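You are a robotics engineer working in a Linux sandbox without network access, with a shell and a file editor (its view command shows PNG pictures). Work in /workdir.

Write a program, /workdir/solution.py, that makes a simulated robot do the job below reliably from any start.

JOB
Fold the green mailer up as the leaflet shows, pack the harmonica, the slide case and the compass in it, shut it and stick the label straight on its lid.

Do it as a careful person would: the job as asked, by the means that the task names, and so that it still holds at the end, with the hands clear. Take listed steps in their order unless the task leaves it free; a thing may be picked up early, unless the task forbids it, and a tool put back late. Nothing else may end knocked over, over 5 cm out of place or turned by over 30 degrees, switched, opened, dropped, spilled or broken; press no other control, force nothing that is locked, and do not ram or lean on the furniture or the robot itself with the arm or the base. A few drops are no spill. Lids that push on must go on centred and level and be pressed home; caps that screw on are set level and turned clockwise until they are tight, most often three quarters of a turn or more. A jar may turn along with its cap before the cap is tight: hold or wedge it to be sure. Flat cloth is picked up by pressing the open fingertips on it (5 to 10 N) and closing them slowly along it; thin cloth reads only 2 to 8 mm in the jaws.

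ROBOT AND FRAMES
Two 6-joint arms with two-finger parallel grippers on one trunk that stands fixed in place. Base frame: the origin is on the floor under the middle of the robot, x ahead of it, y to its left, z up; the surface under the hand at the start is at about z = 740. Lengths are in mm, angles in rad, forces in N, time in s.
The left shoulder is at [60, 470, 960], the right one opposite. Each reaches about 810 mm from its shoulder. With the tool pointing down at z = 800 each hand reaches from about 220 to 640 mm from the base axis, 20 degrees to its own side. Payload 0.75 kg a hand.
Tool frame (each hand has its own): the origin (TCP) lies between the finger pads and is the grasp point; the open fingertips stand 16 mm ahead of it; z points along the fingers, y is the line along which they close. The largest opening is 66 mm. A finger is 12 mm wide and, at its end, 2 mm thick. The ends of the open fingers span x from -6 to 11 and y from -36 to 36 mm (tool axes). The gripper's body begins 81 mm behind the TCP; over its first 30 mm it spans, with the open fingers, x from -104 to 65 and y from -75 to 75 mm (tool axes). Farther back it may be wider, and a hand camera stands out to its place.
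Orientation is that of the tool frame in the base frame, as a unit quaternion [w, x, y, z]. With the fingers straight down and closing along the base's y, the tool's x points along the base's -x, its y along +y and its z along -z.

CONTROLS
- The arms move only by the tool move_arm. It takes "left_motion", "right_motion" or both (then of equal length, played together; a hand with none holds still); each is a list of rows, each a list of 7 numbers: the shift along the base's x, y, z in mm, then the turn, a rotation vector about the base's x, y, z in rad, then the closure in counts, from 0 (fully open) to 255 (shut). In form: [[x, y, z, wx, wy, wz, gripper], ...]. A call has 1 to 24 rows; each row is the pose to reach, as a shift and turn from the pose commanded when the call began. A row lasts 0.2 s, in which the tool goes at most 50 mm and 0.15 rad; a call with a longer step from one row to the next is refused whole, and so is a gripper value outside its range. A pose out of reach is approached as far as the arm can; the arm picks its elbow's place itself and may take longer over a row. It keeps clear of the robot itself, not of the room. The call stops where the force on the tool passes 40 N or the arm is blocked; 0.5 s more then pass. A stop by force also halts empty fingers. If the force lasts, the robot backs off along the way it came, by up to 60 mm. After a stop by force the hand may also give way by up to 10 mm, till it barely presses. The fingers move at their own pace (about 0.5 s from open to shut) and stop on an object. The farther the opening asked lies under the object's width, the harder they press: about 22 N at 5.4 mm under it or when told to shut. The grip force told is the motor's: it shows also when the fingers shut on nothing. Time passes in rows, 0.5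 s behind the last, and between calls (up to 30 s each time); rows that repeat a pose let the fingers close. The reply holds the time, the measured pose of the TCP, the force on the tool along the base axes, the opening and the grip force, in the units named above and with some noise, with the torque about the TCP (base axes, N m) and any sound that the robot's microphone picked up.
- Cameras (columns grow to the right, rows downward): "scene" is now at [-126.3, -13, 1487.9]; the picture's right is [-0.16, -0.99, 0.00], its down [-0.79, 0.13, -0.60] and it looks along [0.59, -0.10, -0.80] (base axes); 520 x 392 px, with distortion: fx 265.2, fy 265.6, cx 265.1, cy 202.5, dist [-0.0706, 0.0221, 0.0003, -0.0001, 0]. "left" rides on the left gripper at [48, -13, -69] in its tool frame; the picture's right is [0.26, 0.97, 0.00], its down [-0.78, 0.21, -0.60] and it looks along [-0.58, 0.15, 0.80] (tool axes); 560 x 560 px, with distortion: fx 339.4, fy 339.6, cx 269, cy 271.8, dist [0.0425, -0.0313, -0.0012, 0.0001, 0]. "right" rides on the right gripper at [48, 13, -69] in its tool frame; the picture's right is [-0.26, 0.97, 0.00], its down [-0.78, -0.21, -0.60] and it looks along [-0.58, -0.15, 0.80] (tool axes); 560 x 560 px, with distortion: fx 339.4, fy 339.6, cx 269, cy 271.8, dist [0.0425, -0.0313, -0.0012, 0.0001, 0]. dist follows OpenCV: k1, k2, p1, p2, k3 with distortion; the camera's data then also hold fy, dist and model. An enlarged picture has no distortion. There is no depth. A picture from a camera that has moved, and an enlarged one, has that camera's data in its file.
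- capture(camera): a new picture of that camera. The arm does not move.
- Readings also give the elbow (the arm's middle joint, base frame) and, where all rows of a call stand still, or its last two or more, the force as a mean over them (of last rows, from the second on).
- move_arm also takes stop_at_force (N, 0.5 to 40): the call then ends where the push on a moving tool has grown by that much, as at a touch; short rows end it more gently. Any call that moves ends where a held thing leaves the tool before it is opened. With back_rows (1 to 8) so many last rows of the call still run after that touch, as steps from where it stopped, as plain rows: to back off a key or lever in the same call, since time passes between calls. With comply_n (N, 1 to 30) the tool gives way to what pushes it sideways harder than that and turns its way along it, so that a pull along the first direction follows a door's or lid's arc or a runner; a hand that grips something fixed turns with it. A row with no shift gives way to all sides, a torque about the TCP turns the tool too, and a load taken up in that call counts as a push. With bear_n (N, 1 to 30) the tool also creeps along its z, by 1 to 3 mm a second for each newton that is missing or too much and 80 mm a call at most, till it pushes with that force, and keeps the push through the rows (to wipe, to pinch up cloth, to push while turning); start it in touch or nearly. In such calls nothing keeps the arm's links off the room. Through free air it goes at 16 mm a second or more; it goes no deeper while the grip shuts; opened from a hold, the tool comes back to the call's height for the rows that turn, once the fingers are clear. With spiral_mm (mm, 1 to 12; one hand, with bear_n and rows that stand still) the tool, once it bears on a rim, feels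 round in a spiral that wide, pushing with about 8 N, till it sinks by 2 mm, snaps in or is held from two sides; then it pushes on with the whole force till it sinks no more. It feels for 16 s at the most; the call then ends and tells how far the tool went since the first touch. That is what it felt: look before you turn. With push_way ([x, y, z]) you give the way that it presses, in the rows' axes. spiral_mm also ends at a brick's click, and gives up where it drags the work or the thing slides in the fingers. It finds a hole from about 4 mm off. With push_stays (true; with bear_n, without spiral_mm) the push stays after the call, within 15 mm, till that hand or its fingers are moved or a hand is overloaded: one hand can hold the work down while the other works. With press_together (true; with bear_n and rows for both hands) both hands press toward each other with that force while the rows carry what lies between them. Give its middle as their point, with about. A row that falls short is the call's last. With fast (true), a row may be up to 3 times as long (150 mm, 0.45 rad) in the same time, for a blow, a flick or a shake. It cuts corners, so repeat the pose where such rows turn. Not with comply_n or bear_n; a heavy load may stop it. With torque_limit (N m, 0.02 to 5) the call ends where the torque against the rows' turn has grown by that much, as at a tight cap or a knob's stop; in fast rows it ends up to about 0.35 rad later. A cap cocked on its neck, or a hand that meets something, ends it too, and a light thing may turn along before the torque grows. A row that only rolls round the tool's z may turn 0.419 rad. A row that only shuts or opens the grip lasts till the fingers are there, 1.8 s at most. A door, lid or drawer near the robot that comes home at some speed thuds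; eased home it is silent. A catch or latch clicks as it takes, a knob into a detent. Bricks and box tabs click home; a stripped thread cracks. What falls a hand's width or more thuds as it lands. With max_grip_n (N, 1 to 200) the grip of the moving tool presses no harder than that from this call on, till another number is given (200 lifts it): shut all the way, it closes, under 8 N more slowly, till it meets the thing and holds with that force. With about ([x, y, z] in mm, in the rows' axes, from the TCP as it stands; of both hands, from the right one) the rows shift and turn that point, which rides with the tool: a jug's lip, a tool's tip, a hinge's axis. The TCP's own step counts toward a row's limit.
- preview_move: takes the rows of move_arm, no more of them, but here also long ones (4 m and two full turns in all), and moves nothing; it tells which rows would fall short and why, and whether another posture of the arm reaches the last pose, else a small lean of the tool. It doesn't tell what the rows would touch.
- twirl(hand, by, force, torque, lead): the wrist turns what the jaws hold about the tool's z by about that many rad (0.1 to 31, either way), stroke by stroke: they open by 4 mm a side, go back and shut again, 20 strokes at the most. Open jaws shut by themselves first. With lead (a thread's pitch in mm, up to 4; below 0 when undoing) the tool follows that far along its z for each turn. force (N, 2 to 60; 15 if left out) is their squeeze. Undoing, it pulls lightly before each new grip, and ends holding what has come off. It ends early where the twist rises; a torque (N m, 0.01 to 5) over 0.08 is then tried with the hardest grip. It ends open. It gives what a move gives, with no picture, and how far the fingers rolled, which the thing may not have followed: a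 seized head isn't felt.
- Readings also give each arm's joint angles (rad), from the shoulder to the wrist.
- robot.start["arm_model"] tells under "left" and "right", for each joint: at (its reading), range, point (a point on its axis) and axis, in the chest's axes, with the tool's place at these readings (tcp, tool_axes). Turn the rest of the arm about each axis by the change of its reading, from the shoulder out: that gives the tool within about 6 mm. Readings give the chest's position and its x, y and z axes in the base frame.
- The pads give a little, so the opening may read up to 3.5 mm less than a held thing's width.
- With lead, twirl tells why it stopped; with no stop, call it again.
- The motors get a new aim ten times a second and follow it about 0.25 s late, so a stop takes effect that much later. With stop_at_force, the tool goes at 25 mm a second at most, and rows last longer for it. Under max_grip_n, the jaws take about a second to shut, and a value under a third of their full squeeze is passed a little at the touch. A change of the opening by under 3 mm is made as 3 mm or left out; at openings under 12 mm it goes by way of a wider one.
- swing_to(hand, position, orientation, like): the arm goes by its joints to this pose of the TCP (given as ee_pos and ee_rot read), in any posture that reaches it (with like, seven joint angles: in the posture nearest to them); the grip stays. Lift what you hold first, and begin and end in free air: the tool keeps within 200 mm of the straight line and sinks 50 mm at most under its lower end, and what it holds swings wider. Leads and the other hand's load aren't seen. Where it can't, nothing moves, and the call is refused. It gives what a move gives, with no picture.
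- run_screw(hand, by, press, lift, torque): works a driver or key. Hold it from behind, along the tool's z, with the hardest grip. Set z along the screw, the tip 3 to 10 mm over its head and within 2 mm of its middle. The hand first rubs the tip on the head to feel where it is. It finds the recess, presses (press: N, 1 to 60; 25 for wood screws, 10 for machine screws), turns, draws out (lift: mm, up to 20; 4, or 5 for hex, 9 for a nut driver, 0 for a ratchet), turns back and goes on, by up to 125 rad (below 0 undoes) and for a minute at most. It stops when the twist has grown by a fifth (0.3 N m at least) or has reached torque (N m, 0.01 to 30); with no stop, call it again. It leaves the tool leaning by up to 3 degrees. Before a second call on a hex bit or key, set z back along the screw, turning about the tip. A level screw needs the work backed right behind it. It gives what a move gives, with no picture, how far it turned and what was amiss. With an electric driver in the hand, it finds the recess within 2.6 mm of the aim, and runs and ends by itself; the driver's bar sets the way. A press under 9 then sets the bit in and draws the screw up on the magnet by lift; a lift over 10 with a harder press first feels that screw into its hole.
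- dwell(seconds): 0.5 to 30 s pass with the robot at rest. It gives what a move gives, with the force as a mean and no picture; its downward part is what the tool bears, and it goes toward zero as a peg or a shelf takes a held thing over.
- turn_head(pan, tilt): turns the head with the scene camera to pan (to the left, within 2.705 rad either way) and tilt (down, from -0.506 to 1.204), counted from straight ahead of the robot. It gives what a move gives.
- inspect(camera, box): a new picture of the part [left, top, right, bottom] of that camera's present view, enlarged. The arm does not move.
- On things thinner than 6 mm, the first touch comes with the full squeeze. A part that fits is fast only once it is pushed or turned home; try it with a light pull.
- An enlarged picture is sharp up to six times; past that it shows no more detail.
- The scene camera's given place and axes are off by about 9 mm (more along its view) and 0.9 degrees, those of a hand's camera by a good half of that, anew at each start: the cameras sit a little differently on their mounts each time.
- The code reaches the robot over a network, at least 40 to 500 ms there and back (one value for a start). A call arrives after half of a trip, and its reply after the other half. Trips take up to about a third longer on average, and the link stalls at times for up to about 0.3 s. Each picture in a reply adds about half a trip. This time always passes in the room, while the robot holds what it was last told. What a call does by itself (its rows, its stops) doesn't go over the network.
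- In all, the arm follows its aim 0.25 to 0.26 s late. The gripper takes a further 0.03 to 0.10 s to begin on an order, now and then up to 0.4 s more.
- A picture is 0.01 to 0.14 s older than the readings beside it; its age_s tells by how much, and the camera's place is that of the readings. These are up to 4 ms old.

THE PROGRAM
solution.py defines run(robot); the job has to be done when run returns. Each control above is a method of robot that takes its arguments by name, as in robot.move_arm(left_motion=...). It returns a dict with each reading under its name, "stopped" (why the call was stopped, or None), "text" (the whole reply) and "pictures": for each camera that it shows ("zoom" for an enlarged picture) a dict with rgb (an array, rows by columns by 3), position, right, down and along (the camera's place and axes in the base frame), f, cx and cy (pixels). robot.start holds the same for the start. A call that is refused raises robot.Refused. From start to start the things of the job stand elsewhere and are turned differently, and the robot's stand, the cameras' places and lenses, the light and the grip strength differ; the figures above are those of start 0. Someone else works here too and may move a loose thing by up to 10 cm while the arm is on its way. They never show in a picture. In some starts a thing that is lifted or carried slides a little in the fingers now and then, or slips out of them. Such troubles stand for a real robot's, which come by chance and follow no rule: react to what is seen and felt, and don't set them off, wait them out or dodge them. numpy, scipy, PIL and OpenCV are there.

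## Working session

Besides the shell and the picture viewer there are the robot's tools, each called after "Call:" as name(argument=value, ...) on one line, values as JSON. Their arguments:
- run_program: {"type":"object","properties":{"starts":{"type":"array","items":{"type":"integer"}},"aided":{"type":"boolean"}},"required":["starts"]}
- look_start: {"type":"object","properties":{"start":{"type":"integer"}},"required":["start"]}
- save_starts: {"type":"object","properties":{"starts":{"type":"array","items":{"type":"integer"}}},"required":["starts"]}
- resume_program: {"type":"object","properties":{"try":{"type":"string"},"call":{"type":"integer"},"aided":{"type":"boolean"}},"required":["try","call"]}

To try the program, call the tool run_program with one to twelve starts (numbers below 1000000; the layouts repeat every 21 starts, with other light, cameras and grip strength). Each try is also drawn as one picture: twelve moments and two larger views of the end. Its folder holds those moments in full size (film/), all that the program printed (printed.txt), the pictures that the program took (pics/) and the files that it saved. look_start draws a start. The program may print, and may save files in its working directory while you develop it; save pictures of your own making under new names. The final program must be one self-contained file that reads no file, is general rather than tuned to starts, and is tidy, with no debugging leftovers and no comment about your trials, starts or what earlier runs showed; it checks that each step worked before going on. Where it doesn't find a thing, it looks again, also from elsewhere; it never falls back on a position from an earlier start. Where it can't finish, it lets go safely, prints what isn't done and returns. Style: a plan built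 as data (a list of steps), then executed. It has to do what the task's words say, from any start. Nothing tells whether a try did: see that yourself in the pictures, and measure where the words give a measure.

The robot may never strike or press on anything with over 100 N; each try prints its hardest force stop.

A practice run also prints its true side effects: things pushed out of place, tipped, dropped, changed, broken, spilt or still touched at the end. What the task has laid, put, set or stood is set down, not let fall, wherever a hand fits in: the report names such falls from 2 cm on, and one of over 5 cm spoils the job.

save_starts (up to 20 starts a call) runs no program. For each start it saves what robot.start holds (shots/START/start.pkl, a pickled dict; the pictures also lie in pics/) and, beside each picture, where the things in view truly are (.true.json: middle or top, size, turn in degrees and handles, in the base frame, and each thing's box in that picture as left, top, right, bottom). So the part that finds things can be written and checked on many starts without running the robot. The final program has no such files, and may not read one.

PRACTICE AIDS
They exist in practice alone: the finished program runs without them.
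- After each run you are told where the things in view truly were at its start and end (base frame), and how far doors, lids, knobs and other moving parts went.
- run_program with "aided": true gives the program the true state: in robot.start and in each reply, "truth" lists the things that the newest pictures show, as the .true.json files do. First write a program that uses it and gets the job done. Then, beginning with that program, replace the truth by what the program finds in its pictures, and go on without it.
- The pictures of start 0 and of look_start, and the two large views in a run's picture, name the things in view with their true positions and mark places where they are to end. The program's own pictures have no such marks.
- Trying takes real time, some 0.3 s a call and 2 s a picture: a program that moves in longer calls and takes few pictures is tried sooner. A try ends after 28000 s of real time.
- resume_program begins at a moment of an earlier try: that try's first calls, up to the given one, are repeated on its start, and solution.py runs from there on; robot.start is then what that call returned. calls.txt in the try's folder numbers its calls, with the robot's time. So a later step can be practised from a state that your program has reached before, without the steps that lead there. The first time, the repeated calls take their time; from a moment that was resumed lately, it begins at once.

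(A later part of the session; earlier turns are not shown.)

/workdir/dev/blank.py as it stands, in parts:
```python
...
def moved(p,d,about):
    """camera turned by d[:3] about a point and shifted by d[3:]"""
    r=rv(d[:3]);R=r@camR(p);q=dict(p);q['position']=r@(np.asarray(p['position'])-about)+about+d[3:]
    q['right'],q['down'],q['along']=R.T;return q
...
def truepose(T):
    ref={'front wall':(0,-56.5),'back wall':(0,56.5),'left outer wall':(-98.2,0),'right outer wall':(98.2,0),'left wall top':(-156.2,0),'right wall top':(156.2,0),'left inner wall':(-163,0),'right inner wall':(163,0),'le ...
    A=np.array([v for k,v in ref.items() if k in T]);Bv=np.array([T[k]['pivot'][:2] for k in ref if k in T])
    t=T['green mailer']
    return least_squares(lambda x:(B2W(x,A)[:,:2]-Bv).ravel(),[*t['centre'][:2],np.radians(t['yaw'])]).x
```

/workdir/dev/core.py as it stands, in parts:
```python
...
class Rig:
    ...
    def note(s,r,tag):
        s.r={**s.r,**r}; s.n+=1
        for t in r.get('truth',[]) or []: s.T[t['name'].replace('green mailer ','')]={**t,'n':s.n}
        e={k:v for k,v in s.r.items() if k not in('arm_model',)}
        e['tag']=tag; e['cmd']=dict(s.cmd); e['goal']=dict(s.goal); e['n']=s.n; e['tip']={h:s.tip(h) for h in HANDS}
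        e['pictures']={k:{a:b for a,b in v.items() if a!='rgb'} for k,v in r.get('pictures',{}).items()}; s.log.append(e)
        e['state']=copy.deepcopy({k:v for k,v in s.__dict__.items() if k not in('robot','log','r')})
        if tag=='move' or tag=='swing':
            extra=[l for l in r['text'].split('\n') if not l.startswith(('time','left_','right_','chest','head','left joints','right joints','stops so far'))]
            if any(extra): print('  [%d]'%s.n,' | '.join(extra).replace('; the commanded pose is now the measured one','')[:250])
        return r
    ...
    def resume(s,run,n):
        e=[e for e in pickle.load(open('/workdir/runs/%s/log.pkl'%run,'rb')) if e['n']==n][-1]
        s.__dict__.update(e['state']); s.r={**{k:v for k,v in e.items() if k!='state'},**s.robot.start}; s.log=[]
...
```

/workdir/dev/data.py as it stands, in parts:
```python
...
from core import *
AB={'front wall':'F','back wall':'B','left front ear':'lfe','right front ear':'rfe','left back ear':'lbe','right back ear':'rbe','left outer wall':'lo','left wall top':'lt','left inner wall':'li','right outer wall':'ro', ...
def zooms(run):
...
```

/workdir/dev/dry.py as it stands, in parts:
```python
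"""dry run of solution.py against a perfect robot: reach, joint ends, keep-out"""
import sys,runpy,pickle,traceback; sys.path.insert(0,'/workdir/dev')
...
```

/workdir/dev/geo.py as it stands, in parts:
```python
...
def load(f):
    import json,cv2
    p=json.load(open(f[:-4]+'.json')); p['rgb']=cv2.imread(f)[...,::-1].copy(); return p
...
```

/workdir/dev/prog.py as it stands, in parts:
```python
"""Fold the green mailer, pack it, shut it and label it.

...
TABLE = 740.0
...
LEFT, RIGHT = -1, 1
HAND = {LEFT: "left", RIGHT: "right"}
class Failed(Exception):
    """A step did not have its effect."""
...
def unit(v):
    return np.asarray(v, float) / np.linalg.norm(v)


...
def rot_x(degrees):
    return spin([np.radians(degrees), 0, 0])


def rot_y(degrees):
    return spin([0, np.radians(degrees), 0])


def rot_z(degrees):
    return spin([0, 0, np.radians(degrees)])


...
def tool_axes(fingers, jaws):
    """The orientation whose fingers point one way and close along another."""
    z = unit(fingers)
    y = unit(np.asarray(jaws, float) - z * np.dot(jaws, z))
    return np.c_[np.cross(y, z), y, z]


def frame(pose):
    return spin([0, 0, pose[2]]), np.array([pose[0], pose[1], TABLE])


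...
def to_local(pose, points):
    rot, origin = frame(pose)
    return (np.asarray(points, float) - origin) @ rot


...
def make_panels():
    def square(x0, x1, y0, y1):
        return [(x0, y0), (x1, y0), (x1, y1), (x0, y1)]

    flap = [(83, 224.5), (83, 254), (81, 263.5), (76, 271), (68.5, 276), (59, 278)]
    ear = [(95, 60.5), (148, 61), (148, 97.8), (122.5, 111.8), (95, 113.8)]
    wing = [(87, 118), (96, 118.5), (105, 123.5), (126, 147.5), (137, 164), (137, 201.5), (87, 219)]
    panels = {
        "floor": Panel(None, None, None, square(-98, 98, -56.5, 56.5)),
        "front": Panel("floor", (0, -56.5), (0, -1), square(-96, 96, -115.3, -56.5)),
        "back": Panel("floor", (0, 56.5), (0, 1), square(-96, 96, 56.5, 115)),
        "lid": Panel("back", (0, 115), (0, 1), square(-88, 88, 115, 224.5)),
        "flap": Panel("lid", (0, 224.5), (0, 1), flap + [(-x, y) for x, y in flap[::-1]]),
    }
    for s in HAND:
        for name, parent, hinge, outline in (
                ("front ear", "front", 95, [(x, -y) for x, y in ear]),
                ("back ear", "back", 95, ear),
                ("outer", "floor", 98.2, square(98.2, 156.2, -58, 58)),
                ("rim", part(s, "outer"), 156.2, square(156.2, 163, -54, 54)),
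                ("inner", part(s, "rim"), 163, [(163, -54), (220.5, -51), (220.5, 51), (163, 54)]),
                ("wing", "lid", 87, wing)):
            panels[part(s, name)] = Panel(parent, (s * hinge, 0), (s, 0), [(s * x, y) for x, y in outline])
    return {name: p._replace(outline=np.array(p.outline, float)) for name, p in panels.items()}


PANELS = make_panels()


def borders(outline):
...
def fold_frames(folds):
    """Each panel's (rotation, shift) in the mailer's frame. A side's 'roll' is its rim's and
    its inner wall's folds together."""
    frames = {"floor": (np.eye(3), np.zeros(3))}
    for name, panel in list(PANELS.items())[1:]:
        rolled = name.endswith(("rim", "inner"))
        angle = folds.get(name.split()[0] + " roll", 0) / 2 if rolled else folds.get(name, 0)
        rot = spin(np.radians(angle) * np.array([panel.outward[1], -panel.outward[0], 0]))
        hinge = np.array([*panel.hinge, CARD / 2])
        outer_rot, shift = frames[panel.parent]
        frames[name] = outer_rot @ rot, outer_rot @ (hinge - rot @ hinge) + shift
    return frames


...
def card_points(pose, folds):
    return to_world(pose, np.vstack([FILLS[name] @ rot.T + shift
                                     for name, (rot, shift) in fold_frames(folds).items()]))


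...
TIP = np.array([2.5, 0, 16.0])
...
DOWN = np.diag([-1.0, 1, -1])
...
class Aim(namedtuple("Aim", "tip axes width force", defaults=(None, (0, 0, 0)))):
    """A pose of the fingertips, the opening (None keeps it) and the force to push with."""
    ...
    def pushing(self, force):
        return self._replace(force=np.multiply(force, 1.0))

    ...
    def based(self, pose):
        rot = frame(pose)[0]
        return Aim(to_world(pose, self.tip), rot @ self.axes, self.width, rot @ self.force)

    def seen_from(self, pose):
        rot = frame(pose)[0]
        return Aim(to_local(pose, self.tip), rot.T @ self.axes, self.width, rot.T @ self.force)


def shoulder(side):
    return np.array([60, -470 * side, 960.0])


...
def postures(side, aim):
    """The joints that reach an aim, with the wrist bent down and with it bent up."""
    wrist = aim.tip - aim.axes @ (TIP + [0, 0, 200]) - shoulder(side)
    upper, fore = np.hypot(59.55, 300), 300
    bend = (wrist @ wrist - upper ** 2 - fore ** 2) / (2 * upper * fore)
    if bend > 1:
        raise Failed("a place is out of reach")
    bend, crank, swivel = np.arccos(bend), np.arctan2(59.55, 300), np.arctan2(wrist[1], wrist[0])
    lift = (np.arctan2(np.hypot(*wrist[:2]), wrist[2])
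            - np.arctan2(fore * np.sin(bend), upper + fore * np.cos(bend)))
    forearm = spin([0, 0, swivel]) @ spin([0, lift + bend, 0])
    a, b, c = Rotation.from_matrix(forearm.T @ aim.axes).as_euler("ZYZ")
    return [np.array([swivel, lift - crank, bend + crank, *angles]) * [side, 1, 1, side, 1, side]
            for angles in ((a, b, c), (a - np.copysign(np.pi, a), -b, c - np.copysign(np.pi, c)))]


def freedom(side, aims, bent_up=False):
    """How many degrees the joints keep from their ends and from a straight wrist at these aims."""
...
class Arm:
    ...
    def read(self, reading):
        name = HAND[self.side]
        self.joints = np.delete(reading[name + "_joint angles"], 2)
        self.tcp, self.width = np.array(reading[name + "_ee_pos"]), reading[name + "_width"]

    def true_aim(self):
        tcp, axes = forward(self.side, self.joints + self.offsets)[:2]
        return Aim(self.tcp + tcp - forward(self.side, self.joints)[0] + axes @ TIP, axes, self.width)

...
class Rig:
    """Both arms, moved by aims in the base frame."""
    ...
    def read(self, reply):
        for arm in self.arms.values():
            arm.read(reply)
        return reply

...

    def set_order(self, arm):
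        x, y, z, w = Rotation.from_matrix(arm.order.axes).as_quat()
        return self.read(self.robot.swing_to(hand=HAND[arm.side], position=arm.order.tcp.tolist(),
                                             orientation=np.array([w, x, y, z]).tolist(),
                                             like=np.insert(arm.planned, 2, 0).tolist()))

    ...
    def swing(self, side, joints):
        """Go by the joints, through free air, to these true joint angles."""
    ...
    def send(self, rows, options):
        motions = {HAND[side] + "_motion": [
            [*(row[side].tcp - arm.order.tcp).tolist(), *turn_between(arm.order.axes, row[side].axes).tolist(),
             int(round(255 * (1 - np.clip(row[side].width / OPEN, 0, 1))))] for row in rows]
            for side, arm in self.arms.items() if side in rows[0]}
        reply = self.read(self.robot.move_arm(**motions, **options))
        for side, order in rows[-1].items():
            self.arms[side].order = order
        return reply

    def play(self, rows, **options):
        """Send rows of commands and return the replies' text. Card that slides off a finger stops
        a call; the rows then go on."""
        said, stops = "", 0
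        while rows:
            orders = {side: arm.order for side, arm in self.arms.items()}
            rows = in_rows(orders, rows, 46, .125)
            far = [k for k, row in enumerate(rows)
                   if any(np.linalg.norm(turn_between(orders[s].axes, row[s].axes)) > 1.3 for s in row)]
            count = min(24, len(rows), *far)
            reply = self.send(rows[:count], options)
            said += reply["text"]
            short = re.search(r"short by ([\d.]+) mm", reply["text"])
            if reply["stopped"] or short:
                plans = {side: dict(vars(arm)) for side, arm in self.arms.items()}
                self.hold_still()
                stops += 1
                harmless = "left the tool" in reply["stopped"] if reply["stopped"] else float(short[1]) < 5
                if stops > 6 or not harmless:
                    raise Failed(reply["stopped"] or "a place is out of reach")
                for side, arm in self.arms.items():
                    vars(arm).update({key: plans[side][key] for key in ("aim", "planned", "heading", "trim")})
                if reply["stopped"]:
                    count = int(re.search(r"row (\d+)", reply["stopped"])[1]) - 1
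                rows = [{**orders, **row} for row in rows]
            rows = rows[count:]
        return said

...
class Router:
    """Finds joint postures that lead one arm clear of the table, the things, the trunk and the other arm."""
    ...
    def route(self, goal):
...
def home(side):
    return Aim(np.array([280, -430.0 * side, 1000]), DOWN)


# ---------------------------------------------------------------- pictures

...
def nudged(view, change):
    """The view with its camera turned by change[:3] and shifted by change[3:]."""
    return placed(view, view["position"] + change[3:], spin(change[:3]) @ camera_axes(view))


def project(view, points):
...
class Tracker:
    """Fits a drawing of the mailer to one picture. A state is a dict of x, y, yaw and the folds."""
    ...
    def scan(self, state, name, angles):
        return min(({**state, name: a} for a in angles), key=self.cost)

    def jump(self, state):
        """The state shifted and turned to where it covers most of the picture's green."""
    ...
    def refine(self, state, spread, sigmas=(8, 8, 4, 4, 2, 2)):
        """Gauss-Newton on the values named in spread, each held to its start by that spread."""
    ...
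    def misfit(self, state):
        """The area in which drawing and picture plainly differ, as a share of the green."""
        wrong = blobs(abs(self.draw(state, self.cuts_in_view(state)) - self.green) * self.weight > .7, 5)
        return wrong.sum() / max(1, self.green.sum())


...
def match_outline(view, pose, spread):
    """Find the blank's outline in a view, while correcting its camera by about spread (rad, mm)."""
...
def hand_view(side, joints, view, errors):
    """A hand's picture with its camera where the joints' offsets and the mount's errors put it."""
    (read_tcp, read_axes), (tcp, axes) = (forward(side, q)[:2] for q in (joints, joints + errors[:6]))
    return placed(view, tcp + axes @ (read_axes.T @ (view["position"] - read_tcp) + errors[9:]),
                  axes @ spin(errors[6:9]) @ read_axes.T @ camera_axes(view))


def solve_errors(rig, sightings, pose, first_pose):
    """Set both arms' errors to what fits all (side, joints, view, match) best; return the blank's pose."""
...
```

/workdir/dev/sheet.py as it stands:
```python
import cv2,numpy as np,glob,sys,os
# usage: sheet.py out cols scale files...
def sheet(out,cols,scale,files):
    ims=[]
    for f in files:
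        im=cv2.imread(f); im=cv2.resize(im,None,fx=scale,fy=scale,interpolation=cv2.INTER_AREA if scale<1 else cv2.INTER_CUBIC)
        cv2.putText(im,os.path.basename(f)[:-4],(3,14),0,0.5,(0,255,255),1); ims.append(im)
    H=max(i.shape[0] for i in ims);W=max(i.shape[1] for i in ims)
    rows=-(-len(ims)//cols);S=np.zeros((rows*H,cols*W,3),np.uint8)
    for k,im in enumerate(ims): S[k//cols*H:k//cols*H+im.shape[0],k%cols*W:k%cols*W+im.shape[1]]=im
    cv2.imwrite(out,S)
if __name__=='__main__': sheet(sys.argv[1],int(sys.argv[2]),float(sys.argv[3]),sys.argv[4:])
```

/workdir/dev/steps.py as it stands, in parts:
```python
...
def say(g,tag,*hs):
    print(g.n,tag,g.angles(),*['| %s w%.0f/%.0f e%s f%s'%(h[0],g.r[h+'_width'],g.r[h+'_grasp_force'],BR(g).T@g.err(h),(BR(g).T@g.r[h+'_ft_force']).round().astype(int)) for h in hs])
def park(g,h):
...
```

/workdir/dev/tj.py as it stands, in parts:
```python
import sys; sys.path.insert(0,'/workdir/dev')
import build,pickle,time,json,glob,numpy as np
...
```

```bash
cd /workdir; cat > src/50_job.py <<'E'
# ---------------------------------------------------------------- the robot at its table

class Job:
    """The robot and what it knows of the table. Aims are given in the mailer's frame."""

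    def __init__(self, robot):
        self.robot, self.rig = robot, Rig(robot)
        self.state = {"x": 350, "y": 0, "yaw": -90, **dict.fromkeys(FOLDS, 0)}
        self.scene, self.scene_error = None, np.zeros(6)
        self.things = {}
        self.load = {LEFT: (), RIGHT: ()}

    @property
    def pose(self):
        return np.array([self.state["x"], self.state["y"], np.radians(self.state["yaw"])])

    @pose.setter
    def pose(self, pose):
        self.state.update(x=pose[0], y=pose[1], yaw=np.degrees(pose[2]))

    def overview(self):
        self.scene = self.robot.capture(camera="scene")["pictures"]["scene"]
        return nudged(self.scene, self.scene_error)

    def zoom(self, points, margin=30):
        """An enlarged scene picture of these points and margin mm around them."""
        view = nudged(self.scene, self.scene_error)
        pixels = project(view, points)
        border = margin * view["f"] / np.linalg.norm(np.mean(points, 0) - view["position"])
        box = np.clip([pixels.min(0) - border, pixels.max(0) + border], 0, view["rgb"].shape[1::-1])
        reply = self.robot.inspect(camera="scene", box=[int(v) for v in box.ravel()])
        return nudged(reply["pictures"]["zoom"], self.scene_error)

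    def hand_picture(self, side):
        arm = self.rig.arms[side]
        return hand_view(side, arm.joints, self.robot.capture(camera=HAND[side])["pictures"][HAND[side]], arm.errors)

    def search(self):
        """Find the mailer anew in the whole scene."""
        tracker = Tracker(self.overview())
        self.state = tracker.refine(tracker.jump(tracker.jump(self.state)), dict(x=30, y=30, yaw=10), (4, 4, 2, 1))

    def look(self, *changed, **spread):
        """Update the mailer's pose and folds. The changed folds may be anywhere; spread tells
        by how many degrees others may have moved."""
        spread = {"x": 10, "y": 10, "yaw": 5, **dict.fromkeys(changed, 10), **spread}
        for _ in range(3):
            tracker = Tracker(self.zoom(card_points(self.pose, self.state)))
            state = self.state
            for name in changed:
                state = tracker.scan(state, name, range(0, 190 if "roll" in name else 125, 8))
            state = tracker.refine(state, spread)
            if tracker.misfit(state) < .1:
                self.state = state
                return
            self.search()
        raise Failed("the mailer is not to be made out")

    def obstacles(self):
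        return np.vstack([card_points(self.pose, self.state), *[thing.points() for thing in self.things.values()]])

    def go(self, side, aim, bent_up=False):
        """Take a hand through free air to an aim in the base frame."""
        stops = Router(self.rig, side, self.obstacles(), self.load[side]).route(postures(side, aim)[bent_up])
        for start, end in zip(stops, stops[1:]):
            for joints in np.linspace(start, end, int(abs(end - start).max() / .9) + 2)[1:]:
                self.rig.swing(side, joints)

    def park(self, *sides):
        for side in sides or HAND:
            if np.linalg.norm(self.rig.arms[side].aim.tip - home(side).tip) > 1:
                self.go(side, home(side))

    def travel(self, side, aim, bent_up=False):
        self.go(side, aim.based(self.pose), bent_up)

    def here(self, side):
        return self.rig.arms[side].aim.seen_from(self.pose)

    def together(self, ways, **options):
        return self.rig.move({side: [aim.based(self.pose) for aim in aims] for side, aims in ways.items()}, **options)

    def move(self, side, *aims, **options):
        return self.together({side: aims}, **options)

    def push(self, side, *aims, **options):
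        """Move one hand while the other, which holds the mailer down, pushes back against it."""
        holder = self.here(-side)
        answers = [holder.pushing([-.8 * aim.force[0], -.8 * aim.force[1], holder.force[2]]) for aim in aims]
        return self.together({side: aims, -side: answers}, **options)


E
cat > src/55_survey.py <<'E'
# ---------------------------------------------------------------- step: get to know the room

Viewpoint = namedtuple("Viewpoint", "swivel tilt roll ahead aside distance")
VIEWPOINTS = [Viewpoint(*v) for v in (
    (20, 15, 0, 60, 80, 330), (70, 10, -50, 0, 40, 300), (80, 35, 40, 60, 60, 260), (45, 0, 70, 40, 100, 330),
    (90, 25, -100, 20, 120, 260), (60, 30, 0, -20, 150, 220), (30, 20, -130, 40, 120, 300))]


def view_aim(side, pose, view):
    axes = rot_z(side * view.swivel) @ rot_y(-view.tilt) @ rot_z(-side * view.roll) @ DOWN
    target = np.array([pose[0] + view.ahead, pose[1] - side * view.aside, TABLE])
    tip = target - axes @ (view.distance * unit([-.35, -.1 * side, .93]) + [48, 0, -69] - TIP)
    tip[0] = max(tip[0], 290)
    inward = unit((shoulder(side) - tip) * [1, 1, 0])
    aims = [Aim(tip + d * inward, axes) for d in range(0, 200, 10)]
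    return next((aim for aim in aims if freedom(side, [aim]) > 14), None)


def survey(job):
    """Find the blank and the things, and learn the arms' and cameras' errors from views of the blank."""
    job.park(RIGHT, LEFT)
    job.rig.read(job.robot.turn_head(pan=0.0, tilt=.95))
    job.search()
    job.look()
    find_things(job)
    first_pose, sightings = job.pose, []
    for side in HAND:
        arm = job.rig.arms[side]
        for viewpoint in VIEWPOINTS:
            aim = view_aim(side, job.pose, viewpoint)
            if aim is None:
                continue
            job.go(side, aim)
            view = job.robot.capture(camera=HAND[side])["pictures"][HAND[side]]
            match = match_outline(hand_view(side, arm.joints, view, arm.errors), job.pose, (.08, 15))
            if match:
                sightings.append((side, arm.joints, view, match))
                job.pose = solve_errors(job.rig, sightings, job.pose, first_pose)
        job.park(side)
        if sum(s[0] == side for s in sightings) < 4:
            raise Failed("too few views of the blank")
    pose, job.pose = job.pose, first_pose
    job.look()
    if np.linalg.norm((job.pose - first_pose) * [1, 1, 200]) > 3:
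        raise Failed("the blank was moved")
    job.pose = pose
    for _ in range(2):
        match = match_outline(job.zoom(card_points(pose, {})), pose, (.02, 10))
        if match is None:
            raise Failed("the blank is not to be made out")
        job.scene_error = job.scene_error + match.change
    find_things(job)


E
cat > src/40_things.py <<'E'
def find_things(job):
    pass
E
python3 - <<'E'
s=open('/workdir/src/10_mailer.py').read()
s=s.replace('''PANELS = make_panels()
''','''PANELS = make_panels()
FOLDS = [name.replace("inner", "roll") for name in PANELS if not name.endswith(("floor", "rim"))]
''')
open('/workdir/src/10_mailer.py','w').write(s)
E
cat > dev/harness.py <<'E'
"""logging proxy, truth comparison and snapshots round the program in src/"""
import sys,pickle,re,copy,traceback,time; sys.path.insert(0,'/workdir/dev')
import numpy as np, build
P=build.module(write=False)
np.set_printoptions(precision=1,suppress=True,linewidth=200)
NAMES={'front wall':'front','back wall':'back','lid':'lid','tuck flap':'flap'}
for h in ('left','right'):
    NAMES.update({h+' front ear':h+' front ear',h+' back ear':h+' back ear',h+' outer wall':h+' outer',h+' lid wing':h+' wing',h+' wall top':h+' rim',h+' inner wall':h+' inner'})
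def ab(k): return {'front':'F','back':'B','lid':'L','flap':'T'}.get(k) or (k[0]+'t' if k.endswith('rim') else ''.join(w[0] for w in k.split()))
class Proxy:
    def __init__(s,robot,n=0):
        s.r=robot; s.start=robot.start; s.Refused=robot.Refused; s.n=n; s.log=[]; s.T={}; s.job=None; s.last=dict(robot.start); s.out=open('trace.txt','w'); s.pics=0; s.truth(robot.start)
    def truth(s,r):
        for t in r.get('truth') or []: s.T[t['name'].replace('green mailer ','')]={**t,'n':s.n}
    def trace(s,*a): print(s.n,*a,file=s.out,flush=True)
    def __getattr__(s,name):
        def call(**kw):
            fr=[f for f in traceback.extract_stack() if f.filename=='prog' or f.filename.endswith('solution.py')]
            where='>'.join('%s:%d'%(f.name,f.lineno) for f in fr if f.name not in('run','send','play','move','together','push','set_order','swing','go','travel','call','<module>','attempt','carry_out'))
            r=getattr(s.r,name)(**kw); s.n+=1; s.truth(r); s.last.update(r); J=s.job
            e=dict(n=s.n,name=name,where=where,time=r.get('time'),text=r['text'],T=copy.deepcopy(s.T) if r.get('truth') else None,pictures={k:{a:b for a,b in v.items() if a!='rgb'} for k,v in r.get('pictures',{}).items()},kw={k:v for k,v in kw.items() if 'motion' not in k})
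            if J is not None:
                e.update(state=dict(J.state),scene_error=J.scene_error,errors={k:a.errors for k,a in J.rig.arms.items()},joints={k:np.delete(s.last[h+'_joint angles'],2) for k,h in P.HAND.items()},things=dict((k,tuple(v)) for k,v in J.things.items()),shift=getattr(J,'shift',None))
            s.log.append(e)
            extra=' | '.join(l for l in r['text'].split('\n') if l.startswith(('stopped','heard')) or 'out of reach' in l).replace('; the commanded pose is now the measured one','')
            if name in('move_arm','dwell') and J is not None:
                t=''
                for k,h in P.HAND.items():
                    if name=='dwell' or h+'_motion' in kw:
                        a=copy.copy(J.rig.arms[k]); a.read(r); Rb=P.frame(J.pose)[0]; tip=a.true_aim().tip
                        t+=' |%s %s e%s f%s w%.0f/%.0f'%(h[0],P.to_local(J.pose,tip).round().astype(int),(Rb.T@(tip-a.aim.tip)).round(1),(Rb.T@r[h+'_ft_force']).round().astype(int),r[h+'_width'],r[h+'_grasp_force'])
                s.trace('%.0f'%r['time'],where,t,extra)
            elif name!='swing_to' or extra: s.trace(name,where,extra)
            if extra and 'left the tool' not in extra and 'click' not in extra: print(s.n,where,extra[:150])
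            return r
        return call
    def true_state(s):
        o={NAMES[k]:t['now'] for k,t in s.T.items() if k in NAMES and t['n']==s.n and 'now' in t}
        t=s.T.get('green mailer')
        if t: o.update(x=t['centre'][0],y=t['centre'][1],yaw=t['yaw'],tilt=t['tilt'])
        return o
    def compare(s,state):
        o=s.true_state(); sh=getattr(s.job,'shift',np.zeros(3))
        t='%.0f,%.0f,%.1f'%tuple(state[k] for k in P.POSE)
        if 'x' not in o: return t+' '+' '.join('%s=%.0f'%(ab(k),state[k]) for k in P.FOLDS if abs(state[k])>3)
        t+=' d%s%s '%((np.array([state[k]-o[k] for k in P.POSE])-sh),' TILT%d'%o['tilt'] if o['tilt'] else '')
        for k in P.FOLDS:
            w='%d+%d'%(o.get(k[:-4]+'rim',-1),o.get(k[:-4]+'inner',-1)) if 'roll' in k else '%d'%o[k] if k in o else '?'
            if abs(state[k])>3 or w not in('?','0','-1','1','0+0','-1+-1','2','-2'): t+='%s=%.0f/%s '%(ab(k),state[k],w)
        return t
def start(robot,resume=None):
    """returns the job; resume=(run folder, call)"""
    px=Proxy(robot,resume[1] if resume else 0)
    if resume:
        job=P.Job.__new__(P.Job); job.__dict__.update(pickle.load(open('/workdir/runs/%s/snap_%d.pkl'%resume,'rb'))); job.robot=job.rig.robot=px
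        for h in P.HAND.values():
            if h+'_width' not in px.last: px.last.update(job.last)
    else: job=P.Job(px)
    px.job=job; return job
def snap(job,tag=''):
    px=job.robot; job.robot=job.rig.robot=None; job.last={k:v for k,v in px.last.items() if k not in('pictures','arm_model')}
    pickle.dump(dict(job.__dict__),open('snap_%d.pkl'%px.n,'wb')); job.robot=job.rig.robot=px; px.trace('SNAP',tag)
def finish(job): pickle.dump(job.robot.log,open('log.pkl','wb'))
_look=P.Job.look
def look(job,*a,**k):
    _look(job,*a,**k); job.robot.trace('LOOK',job.robot.compare(job.state))
P.Job.look=look
def peek(job,tag=''):
    job.zoom(P.card_points(job.pose,job.state),70); o=job.robot.true_state()
    t=' '.join('%s=%d'%(ab(k) if k not in('x','y','yaw','tilt') else k,v) for k,v in o.items() if abs(v)>=2); job.robot.trace('PEEK',tag,t); return t
P.peek=peek
def true_pose(job):
    import blank
    T={k:v for k,v in job.robot.T.items() if v['n']==job.robot.n}; T['green mailer']=job.robot.T['green mailer']; p=blank.truepose(T); return np.array([p[0],p[1],np.degrees(p[2])])
E
cat > dev/build.py <<'E'
import glob,sys,types,linecache
def source(): return ''.join(open(f).read() for f in sorted(glob.glob('/workdir/src/[0-9]*.py')))
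def module(write=True):
    src=source() if write else open('/workdir/dev/prog.py').read()
    if write: open('/workdir/dev/prog.py','w').write(src)
    m=types.ModuleType('prog'); sys.modules['prog']=m; linecache.cache['prog']=(len(src),None,src.splitlines(True),'prog'); exec(compile(src,'prog','exec'),m.__dict__); return m
if __name__=='__main__': module(); print('built',len(source().splitlines()),'lines')
E
cat > solution.py <<'E'
import sys; sys.path.insert(0,'/workdir/dev')
from harness import *
def run(robot):
    job=start(robot); px=job.robot
    try:
        P.survey(job); job.look(); tp=true_pose(job); job.shift=np.array([job.state[k] for k in P.POSE])-tp
        print('shift',job.shift,[np.degrees(a.offsets) for a in job.rig.arms.values()],px.n); snap(job)
        job.overview(); T=px.T
        job.zoom(np.array([[330,-200,750],[700,-200,750],[330,-560,750],[700,-560,750]]),10); job.zoom(np.array([[300,190,815],[520,190,815],[300,470,815],[520,470,815]]),10)
        for name in ('harmonica','slide case','compass'):
            c=np.array(T[name]['centre']); job.zoom(c[None],80)
            a=P.Aim(c+[0,0,70.],P.rot_z(np.degrees(np.arctan2(c[1]+470,c[0]-60)))@P.DOWN)
            job.go(1,a); job.hand_picture(1)
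        job.park(1); c=np.array(T['label']['centre']); job.zoom(c[None],90)
        R=P.rot_z(T['label']['yaw'])@P.rot_x(-60)@P.tool_axes([-.2,1,0],[0,0,1])
        job.go(-1,P.Aim(c+[-30,0,90.],R)); job.hand_picture(-1); job.park(-1)
    finally: finish(job)
E
python3 dev/build.py
```

```text
built 910 lines
```

Call:
run_program(starts=[0,3,6,17], aided=true)

```text
start 0: the program ran to its end; ended at 93 s after 77 calls; force stops 0; side effects: none; picture: runs/071_start0/film.png
truly, at the start (base frame, mm): green mailer middle [363.0, -69.0, 741.0], turned -113.0 degrees; harmonica middle [482.0, -531.0, 757.0], turned -179.0 degrees; green mailer inside top [367.0, -71.0, 743.0], turned -113.0 degrees; slide case middle [508.0, -362.0, 756.0], turned -178.0 degrees; compass middle [465.0, -445.0, 756.0], turned 158.0 degrees; label middle [400.0, 259.0, 815.0], turned -92.0 degrees; green mailer front wall middle [285.0, -36.0, 741.0], turned to 0.0 degrees (shut 90.0, open 0.0); green mailer left front ear middle [333.0, 74.0, 741.0], turned to -0.0 degrees (shut 90.0, open 0.0); green mailer left outer wall middle [413.0, 48.0, 741.0], turned to -0.0 degrees (shut 90.0, open 0.0); green mailer right front ear middle [239.0, -147.0, 741.0], turned to -0.0 degrees (shut 90.0, open 0.0); green mailer left wall top middle [426.0, 78.0, 741.0], turned to 0.0 degrees (shut 90.0, open 0.0); green mailer right outer wall middle [314.0, -187.0, 741.0], turned to -0.0 degrees (shut 90.0, open 0.0); green mailer back wall middle [442.0, -103.0, 741.0], turned to -0.0 degrees (shut 90.0, open 0.0); green mailer left inner wall middle [438.0, 107.0, 741.0], turned to 0.0 degrees (shut 90.0, open 0.0); green mailer left back ear middle [488.0, 8.0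, 741.0], turned to 0.0 degrees (shut 90.0, open 0.0); green mailer right wall top middle [301.0, -216.0, 741.0], turned to 0.0 degrees (shut 90.0, open 0.0)
truly, at the end (base frame, mm): green mailer middle [363.0, -69.0, 741.0], turned -113.0 degrees; harmonica middle [482.0, -531.0, 757.0], turned -179.0 degrees; green mailer inside top [367.0, -71.0, 743.0], turned -113.0 degrees; slide case middle [508.0, -362.0, 756.0], turned -178.0 degrees; compass middle [465.0, -445.0, 756.0], turned 158.0 degrees; label middle [400.0, 259.0, 815.0], turned -92.0 degrees; green mailer right inner wall middle [289.0, -246.0, 741.0], turned to 0.0 degrees (shut 90.0, open 0.0); label feeder middle [445.0, 258.0, 777.0], turned -92.0 degrees; keepsake board middle [485.0, -446.0, 744.0], turned 178.0 degrees; green mailer right wall top middle [301.0, -216.0, 741.0], turned to 0.0 degrees (shut 90.0, open 0.0); green mailer right outer wall middle [314.0, -187.0, 741.0], turned to -0.0 degrees (shut 90.0, open 0.0); green mailer right back ear middle [394.0, -212.0, 741.0], turned to 0.0 degrees (shut 90.0, open 0.0); green mailer right lid wing middle [478.0, -236.0, 741.0], turned to 0.0 degrees (shut 90.0, open 0.0); green mailer right front ear middle [239.0, -147.0, 741.0], turned to -0.0 degrees (shut 90.0, open 0.0); green mailer left front ear middle [333.0, 74.0, 741.0], turned to -0.0 degrees (shut 90.0, open 0.0); green mailer left inner wall middle [438.0, 107.0, 741.0], turned to 0.0 degrees (shut 90.0, open 0.0)
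truly, parts that move: green mailer front wall turns from 90 (shut) to 0 (open) degrees: 0 at the start, 0 to 0 on the way, 0 at the end; green mailer left front ear turns from 90 (shut) to 0 (open) degrees: -0 at the start, -0 to -0 on the way, -0 at the end; green mailer left outer wall turns from 90 (shut) to 0 (open) degrees: -0 at the start, -0 to -0 on the way, -0 at the end; green mailer right front ear turns from 90 (shut) to 0 (open) degrees: -0 at the start, -0 to -0 on the way, -0 at the end; green mailer left wall top turns from 90 (shut) to 0 (open) degrees: 0 at the start, 0 to 0 on the way, 0 at the end; green mailer right outer wall turns from 90 (shut) to 0 (open) degrees: -0 at the start, -0 to -0 on the way, -0 at the end; green mailer back wall turns from 90 (shut) to 0 (open) degrees: -0 at the start, -0 to -0 on the way, -0 at the end; green mailer left inner wall turns from 90 (shut) to 0 (open) degrees: 0 at the start, 0 to 0 on the way, 0 at the end
shift [ 4.9  3.1 -0. ] [array([ 1.2, -0. ,  0.1, -4.3, -1.7,  2. ]), array([-0.4, -0.1, -0.2,  1.5, -1.3,  3. ])] 60

start 3: the program ran to its end; ended at 111 s after 80 calls; force stops 0; side effects: none; picture: runs/071_start3/film.png
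truly, at the start (base frame, mm): green mailer middle [341.0, -36.0, 741.0], turned -76.0 degrees; harmonica middle [459.0, -432.0, 757.0], turned 110.0 degrees; green mailer inside top [345.0, -35.0, 743.0], turned -76.0 degrees; slide case middle [628.0, -401.0, 756.0], turned 111.0 degrees; compass middle [535.0, -388.0, 756.0], turned 87.0 degrees; label middle [419.0, 265.0, 815.0], turned -90.0 degrees; green mailer right inner wall middle [388.0, -222.0, 741.0], turned to 0.0 degrees (shut 90.0, open 0.0); green mailer right wall top middle [380.0, -191.0, 741.0], turned to 0.0 degrees (shut 90.0, open 0.0); keepsake board middle [541.0, -407.0, 744.0], turned 107.0 degrees; green mailer right outer wall middle [372.0, -160.0, 741.0], turned to -0.0 degrees (shut 90.0, open 0.0); green mailer right front ear middle [288.0, -173.0, 741.0], turned to -0.0 degrees (shut 90.0, open 0.0); green mailer front wall middle [258.0, -57.0, 741.0], turned to 0.0 degrees (shut 90.0, open 0.0); green mailer left front ear middle [230.0, 59.0, 741.0], turned to -0.0 degrees (shut 90.0, open 0.0); green mailer left outer wall middle [310.0, 87.0, 741.0], turned to -0.0 degrees (shut 90.0, open 0.0); green mailer left wall top middle [302.0, 119.0, 741.0], turned to 0.0 degrees (shut 90.0, open 0.0); green mailer right back ear middle [452.0, -132.0, 741.0], turned to 0.0 degrees (shut 90.0, open 0.0)
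truly, at the end (base frame, mm): green mailer middle [341.0, -36.0, 741.0], turned -76.0 degrees; harmonica middle [459.0, -432.0, 757.0], turned 110.0 degrees; green mailer inside top [345.0, -35.0, 743.0], turned -76.0 degrees; slide case middle [628.0, -401.0, 756.0], turned 111.0 degrees; compass middle [535.0, -388.0, 756.0], turned 87.0 degrees; label middle [419.0, 265.0, 815.0], turned -90.0 degrees; label feeder middle [464.0, 265.0, 777.0], turned -90.0 degrees; green mailer right inner wall middle [388.0, -222.0, 741.0], turned to 0.0 degrees (shut 90.0, open 0.0); green mailer right front ear middle [288.0, -173.0, 741.0], turned to -0.0 degrees (shut 90.0, open 0.0); green mailer right wall top middle [380.0, -191.0, 741.0], turned to 0.0 degrees (shut 90.0, open 0.0); keepsake board middle [541.0, -407.0, 744.0], turned 107.0 degrees; green mailer left inner wall middle [294.0, 150.0, 741.0], turned to 0.0 degrees (shut 90.0, open 0.0); green mailer right outer wall middle [372.0, -160.0, 741.0], turned to -0.0 degrees (shut 90.0, open 0.0); green mailer left wall top middle [302.0, 119.0, 741.0], turned to 0.0 degrees (shut 90.0, open 0.0); green mailer left outer wall middle [310.0, 87.0, 741.0], turned to -0.0 degrees (shut 90.0, open 0.0); green mailer right back ear middle [452.0, -132.0, 741.0], turned to 0.0 degrees (shut 90.0, open 0.0)
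truly, parts that move: green mailer right inner wall turns from 90 (shut) to 0 (open) degrees: 0 at the start, 0 to 0 on the way, 0 at the end; green mailer right wall top turns from 90 (shut) to 0 (open) degrees: 0 at the start, 0 to 0 on the way, 0 at the end; green mailer right outer wall turns from 90 (shut) to 0 (open) degrees: -0 at the start, -0 to -0 on the way, -0 at the end; green mailer right front ear turns from 90 (shut) to 0 (open) degrees: -0 at the start, -0 to -0 on the way, -0 at the end; green mailer front wall turns from 90 (shut) to 0 (open) degrees: 0 at the start, 0 to 0 on the way, 0 at the end; green mailer left front ear turns from 90 (shut) to 0 (open) degrees: -0 at the start, -0 to -0 on the way, -0 at the end; green mailer left outer wall turns from 90 (shut) to 0 (open) degrees: -0 at the start, -0 to -0 on the way, -0 at the end; green mailer left wall top turns from 90 (shut) to 0 (open) degrees: 0 at the start, 0 to 0 on the way, 0 at the end
shift [7.2 1.3 0.3] [array([-1.2, -0.2,  0.1,  2.1, -1.2,  1. ]), array([ 0.2,  0.2, -0.1, -0.5, -2.5, -0.6])] 61

start 6: the program ran to its end; ended at 83 s after 79 calls; force stops 0; side effects: none; picture: runs/071_start6/film.png
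truly, at the start (base frame, mm): green mailer middle [281.0, 69.0, 741.0], turned -80.0 degrees; harmonica middle [502.0, -326.0, 757.0], turned -57.0 degrees; green mailer inside top [285.0, 70.0, 743.0], turned -80.0 degrees; slide case middle [346.0, -395.0, 756.0], turned -56.0 degrees; compass middle [439.0, -386.0, 756.0], turned -80.0 degrees; label middle [358.0, 344.0, 815.0], turned -56.0 degrees; green mailer back wall middle [365.0, 85.0, 741.0], turned to -0.0 degrees (shut 90.0, open 0.0); keepsake board middle [429.0, -369.0, 744.0], turned -60.0 degrees; green mailer right back ear middle [385.0, -34.0, 741.0], turned to 0.0 degrees (shut 90.0, open 0.0); green mailer lid middle [448.0, 100.0, 741.0], turned to -0.0 degrees (shut 90.0, open 0.0); green mailer right outer wall middle [304.0, -56.0, 741.0], turned to -0.0 degrees (shut 90.0, open 0.0); green mailer left back ear middle [342.0, 202.0, 741.0], turned to 0.0 degrees (shut 90.0, open 0.0); green mailer front wall middle [197.0, 54.0, 741.0], turned to 0.0 degrees (shut 90.0, open 0.0); green mailer right lid wing middle [468.0, -7.0, 741.0], turned to 0.0 degrees (shut 90.0, open 0.0); green mailer right wall top middle [310.0, -88.0, 741.0], turned to 0.0 degrees (shut 90.0, open 0.0); green mailer left outer wall middle [258.0, 195.0, 741.0], turned to -0.0 degrees (shut 90.0, open 0.0)
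truly, at the end (base frame, mm): green mailer middle [281.0, 69.0, 741.0], turned -80.0 degrees; harmonica middle [502.0, -326.0, 757.0], turned -57.0 degrees; green mailer inside top [285.0, 70.0, 743.0], turned -80.0 degrees; slide case middle [346.0, -395.0, 756.0], turned -56.0 degrees; compass middle [439.0, -386.0, 756.0], turned -80.0 degrees; label middle [358.0, 344.0, 815.0], turned -56.0 degrees; label feeder middle [395.0, 369.0, 777.0], turned -56.0 degrees; keepsake board middle [429.0, -369.0, 744.0], turned -60.0 degrees; green mailer left inner wall middle [246.0, 258.0, 741.0], turned to 0.0 degrees (shut 90.0, open 0.0); green mailer left wall top middle [252.0, 226.0, 741.0], turned to 0.0 degrees (shut 90.0, open 0.0); green mailer left outer wall middle [258.0, 195.0, 741.0], turned to -0.0 degrees (shut 90.0, open 0.0); green mailer left back ear middle [342.0, 202.0, 741.0], turned to 0.0 degrees (shut 90.0, open 0.0); green mailer left lid wing middle [429.0, 206.0, 741.0], turned to 0.0 degrees (shut 90.0, open 0.0); green mailer right inner wall middle [315.0, -119.0, 741.0], turned to 0.0 degrees (shut 90.0, open 0.0); green mailer right wall top middle [310.0, -88.0, 741.0], turned to 0.0 degrees (shut 90.0, open 0.0)
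truly, parts that move: green mailer back wall turns from 90 (shut) to 0 (open) degrees: -0 at the start, -0 to -0 on the way, -0 at the end; green mailer right back ear turns from 90 (shut) to 0 (open) degrees: 0 at the start, 0 to 0 on the way, 0 at the end; green mailer lid turns from 90 (shut) to 0 (open) degrees: -0 at the start, -0 to -0 on the way, -0 at the end; green mailer right outer wall turns from 90 (shut) to 0 (open) degrees: -0 at the start, -0 to -0 on the way, -0 at the end; green mailer left back ear turns from 90 (shut) to 0 (open) degrees: 0 at the start, 0 to 0 on the way, 0 at the end; green mailer front wall turns from 90 (shut) to 0 (open) degrees: 0 at the start, 0 to 0 on the way, 0 at the end; green mailer right lid wing turns from 90 (shut) to 0 (open) degrees: 0 at the start, 0 to 0 on the way, 0 at the end; green mailer right wall top turns from 90 (shut) to 0 (open) degrees: 0 at the start, 0 to 0 on the way, 0 at the end
shift [ 3.9 -4.6 -0.6] [array([-0.2, -0.1, -0. ,  2.8, -2.9,  3.7]), array([-1.8, -0.5,  0.1,  2.9,  0.9, -0.3])] 61

start 17: the program ran to its end; ended at 79 s after 78 calls; force stops 0; side effects: none; picture: runs/071_start17/film.png
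truly, at the start (base frame, mm): green mailer middle [295.0, -22.0, 741.0], turned -115.0 degrees; harmonica middle [305.0, -449.0, 757.0], turned 168.0 degrees; green mailer inside top [299.0, -24.0, 743.0], turned -115.0 degrees; slide case middle [368.0, -289.0, 756.0], turned 169.0 degrees; compass middle [307.0, -361.0, 756.0], turned 145.0 degrees; label middle [348.0, 353.0, 815.0], turned -55.0 degrees; green mailer back wall middle [373.0, -59.0, 741.0], turned to -0.0 degrees (shut 90.0, open 0.0); green mailer left back ear middle [422.0, 50.0, 741.0], turned to 0.0 degrees (shut 90.0, open 0.0); green mailer left outer wall middle [350.0, 93.0, 741.0], turned to -0.0 degrees (shut 90.0, open 0.0); green mailer left wall top middle [363.0, 122.0, 741.0], turned to 0.0 degrees (shut 90.0, open 0.0); keepsake board middle [327.0, -366.0, 744.0], turned 165.0 degrees; green mailer front wall middle [218.0, 14.0, 741.0], turned to 0.0 degrees (shut 90.0, open 0.0); green mailer lid middle [448.0, -95.0, 741.0], turned to -0.0 degrees (shut 90.0, open 0.0); green mailer left lid wing middle [495.0, 3.0, 741.0], turned to 0.0 degrees (shut 90.0, open 0.0); green mailer left front ear middle [270.0, 122.0, 741.0], turned to -0.0 degrees (shut 90.0, open 0.0); green mailer left inner wall middle [377.0, 151.0, 741.0], turned to 0.0 degrees (shut 90.0, open 0.0)
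truly, at the end (base frame, mm): green mailer middle [295.0, -22.0, 741.0], turned -115.0 degrees; harmonica middle [305.0, -449.0, 757.0], turned 168.0 degrees; green mailer inside top [299.0, -24.0, 743.0], turned -115.0 degrees; slide case middle [368.0, -289.0, 756.0], turned 169.0 degrees; compass middle [307.0, -361.0, 756.0], turned 145.0 degrees; label middle [348.0, 353.0, 815.0], turned -55.0 degrees; label feeder middle [385.0, 379.0, 777.0], turned -55.0 degrees; keepsake board middle [327.0, -366.0, 744.0], turned 165.0 degrees; green mailer right inner wall middle [213.0, -196.0, 741.0], turned to 0.0 degrees (shut 90.0, open 0.0); green mailer right back ear middle [320.0, -167.0, 741.0], turned to 0.0 degrees (shut 90.0, open 0.0); green mailer right lid wing middle [403.0, -193.0, 741.0], turned to 0.0 degrees (shut 90.0, open 0.0); green mailer right wall top middle [227.0, -167.0, 741.0], turned to 0.0 degrees (shut 90.0, open 0.0); green mailer right outer wall middle [241.0, -138.0, 741.0], turned to -0.0 degrees (shut 90.0, open 0.0); green mailer left inner wall middle [377.0, 151.0, 741.0], turned to 0.0 degrees (shut 90.0, open 0.0); green mailer left front ear middle [270.0, 122.0, 741.0], turned to -0.0 degrees (shut 90.0, open 0.0); green mailer left wall top middle [363.0, 122.0, 741.0], turned to 0.0 degrees (shut 90.0, open 0.0)
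truly, parts that move: green mailer back wall turns from 90 (shut) to 0 (open) degrees: -0 at the start, -0 to -0 on the way, -0 at the end; green mailer left back ear turns from 90 (shut) to 0 (open) degrees: 0 at the start, 0 to 0 on the way, 0 at the end; green mailer left outer wall turns from 90 (shut) to 0 (open) degrees: -0 at the start, -0 to -0 on the way, -0 at the end; green mailer left wall top turns from 90 (shut) to 0 (open) degrees: 0 at the start, 0 to 0 on the way, 0 at the end; green mailer front wall turns from 90 (shut) to 0 (open) degrees: 0 at the start, 0 to 0 on the way, 0 at the end; green mailer lid turns from 90 (shut) to 0 (open) degrees: -0 at the start, -0 to -0 on the way, -0 at the end; green mailer left lid wing turns from 90 (shut) to 0 (open) degrees: 0 at the start, 0 to 0 on the way, 0 at the end; green mailer left front ear turns from 90 (shut) to 0 (open) degrees: -0 at the start, -0 to -0 on the way, -0 at the end
shift [ 3.7 -5.5 -0.6] [array([ 0.4,  0.6, -0.6,  1. , -2.8,  1.8]), array([ 0.4,  0.4, -0.3, -4.9,  0.8, -1.2])] 61
```

```bash
ls /workdir/runs | tail -4
```

```text
071_start0
071_start17
071_start3
071_start6
```

```bash
cd /workdir
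ls runs/071_start0/pics | head -50 | tr '\n' ' '; cat runs/071_start0/trace.txt | cut -c1-120 | head -50; cat > dev/logs.py <<'E'
import sys,glob,pickle,cv2,os; sys.path.insert(0,'/workdir/dev')
import numpy as np, build
P=build.module(); np.set_printoptions(precision=1,suppress=True,linewidth=200)
def pictures(run):
    """log entries that carry a picture taken on purpose, with rgb"""
    L=pickle.load(open('/workdir/runs/%s/log.pkl'%run,'rb')); F=sorted(glob.glob('/workdir/runs/%s/pics/*.png'%run)); out=[]
    E=[(e,k) for e in L for k in e['pictures']]
    for (e,k),f in zip(E[::-1],F[::-1]):
        assert f.endswith(k+'.png'),(f,k)
        out.append({**e,'kind':k,'file':f,'view':{**e['pictures'][k],'rgb':cv2.imread(f)[...,::-1].copy()}})
    return out[::-1]
def fixed(e):
    c=e['kw']['camera']
    if c=='scene': return P.nudged(e['view'],e['scene_error'])
    s=-1 if c=='left' else 1
    return P.hand_view(s,e['joints'][s],e['view'],e['errors'][s])
E
python3 -c "
import sys; sys.path.insert(0,'dev')
from logs import *
for e in pictures('071_start0'): print(e['n'],e['kind'],e['kw'],e['view']['rgb'].shape,e['file'][-14:])
" | tail -14
```

```text
000_left.json 000_left.png 000_right.json 000_right.png 000_scene.json 000_scene.png 008_scene.json 008_scene.png 009_zoom.json 009_zoom.png 012_left.json 012_left.png 017_left.json 017_left.png 020_left.json 020_left.png 025_left.json 025_left.png 031_left.json 031_left.png 037_right.json 037_right.png 042_right.json 042_right.png 045_right.json 045_right.png 050_right.json 050_right.png 053_right.json 053_right.png 061_right.json 061_right.png 064_right.json 064_right.png 069_zoom.json 069_zoom.png 070_zoom.json 070_zoom.png 071_zoom.json 071_zoom.png 072_zoom.json 072_zoom.png 073_scene.json 073_scene.png 074_zoom.json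 074_zoom.png 075_zoom.json 075_zoom.png 076_zoom.json 076_zoom.png 6 turn_head survey:878 
7 capture survey:879>search:804>overview:786 
8 inspect survey:880>look:812>zoom:795 
8 LOOK 361,-54,-113.6 d[-2.3 15.4 -0.6] 
11 capture survey:890 
15 capture survey:890 
17 capture survey:890 
21 capture survey:890 
26 capture survey:890 
31 capture survey:890 
35 capture survey:890 
37 capture survey:890 
41 capture survey:890 
44 capture survey:890 
50 capture survey:890 
53 capture survey:890 
57 inspect survey:899>look:812>zoom:795 
57 LOOK 361,-54,-113.6 d[-2.3 15.4 -0.6] lr=0/-1+0 
58 inspect survey:904>zoom:795 
59 inspect survey:904>zoom:795 
60 inspect look:812>zoom:795 
60 LOOK 368,-66,-113.0 d[ 5.3  3.  -0. ] lr=0/-1+0 
60 SNAP 
61 capture overview:786 
62 inspect zoom:795 
63 inspect zoom:795 
64 inspect zoom:795 
66 capture hand_picture:800 
67 inspect zoom:795 
69 capture hand_picture:800 
70 inspect zoom:795 
72 capture hand_picture:800 
74 inspect zoom:795 
76 capture hand_picture:800 
58 zoom {'camera': 'scene', 'box': [211, 143, 360, 260]} (392, 520, 3) s/070_zoom.png
59 zoom {'camera': 'scene', 'box': [208, 146, 356, 262]} (392, 520, 3) s/071_zoom.png
60 zoom {'camera': 'scene', 'box': [208, 146, 356, 262]} (392, 520, 3) s/072_zoom.png
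61 scene {'camera': 'scene'} (392, 520, 3) /073_scene.png
62 zoom {'camera': 'scene', 'box': [308, 142, 429, 224]} (392, 520, 3) s/074_zoom.png
63 zoom {'camera': 'scene', 'box': [106, 161, 211, 220]} (392, 520, 3) s/075_zoom.png
64 zoom {'camera': 'scene', 'box': [386, 166, 425, 205]} (392, 520, 3) s/076_zoom.png
66 right {'camera': 'right'} (560, 560, 3) /078_right.png
67 zoom {'camera': 'scene', 'box': [339, 159, 380, 200]} (392, 520, 3) s/079_zoom.png
69 right {'camera': 'right'} (560, 560, 3) /082_right.png
70 zoom {'camera': 'scene', 'box': [364, 169, 405, 209]} (392, 520, 3) s/083_zoom.png
72 right {'camera': 'right'} (560, 560, 3) /085_right.png
74 zoom {'camera': 'scene', 'box': [155, 164, 208, 218]} (392, 520, 3) s/087_zoom.png
76 left {'camera': 'left'} (560, 560, 3) s/090_left.png
```

```bash
cd /workdir; python3 - <<'E'
import sys; sys.path.insert(0,'dev')
from logs import *
from sheet import sheet
F=[]
for r in ('071_start0','071_start3','071_start6','071_start17'):
    E=pictures(r); F+=[e['file'] for e in (E[-10],E[-9],E[-7],E[-5],E[-3],E[-1])]
sheet('pics/a.png',6,.6,F)
E
```

```text
(no output)
```

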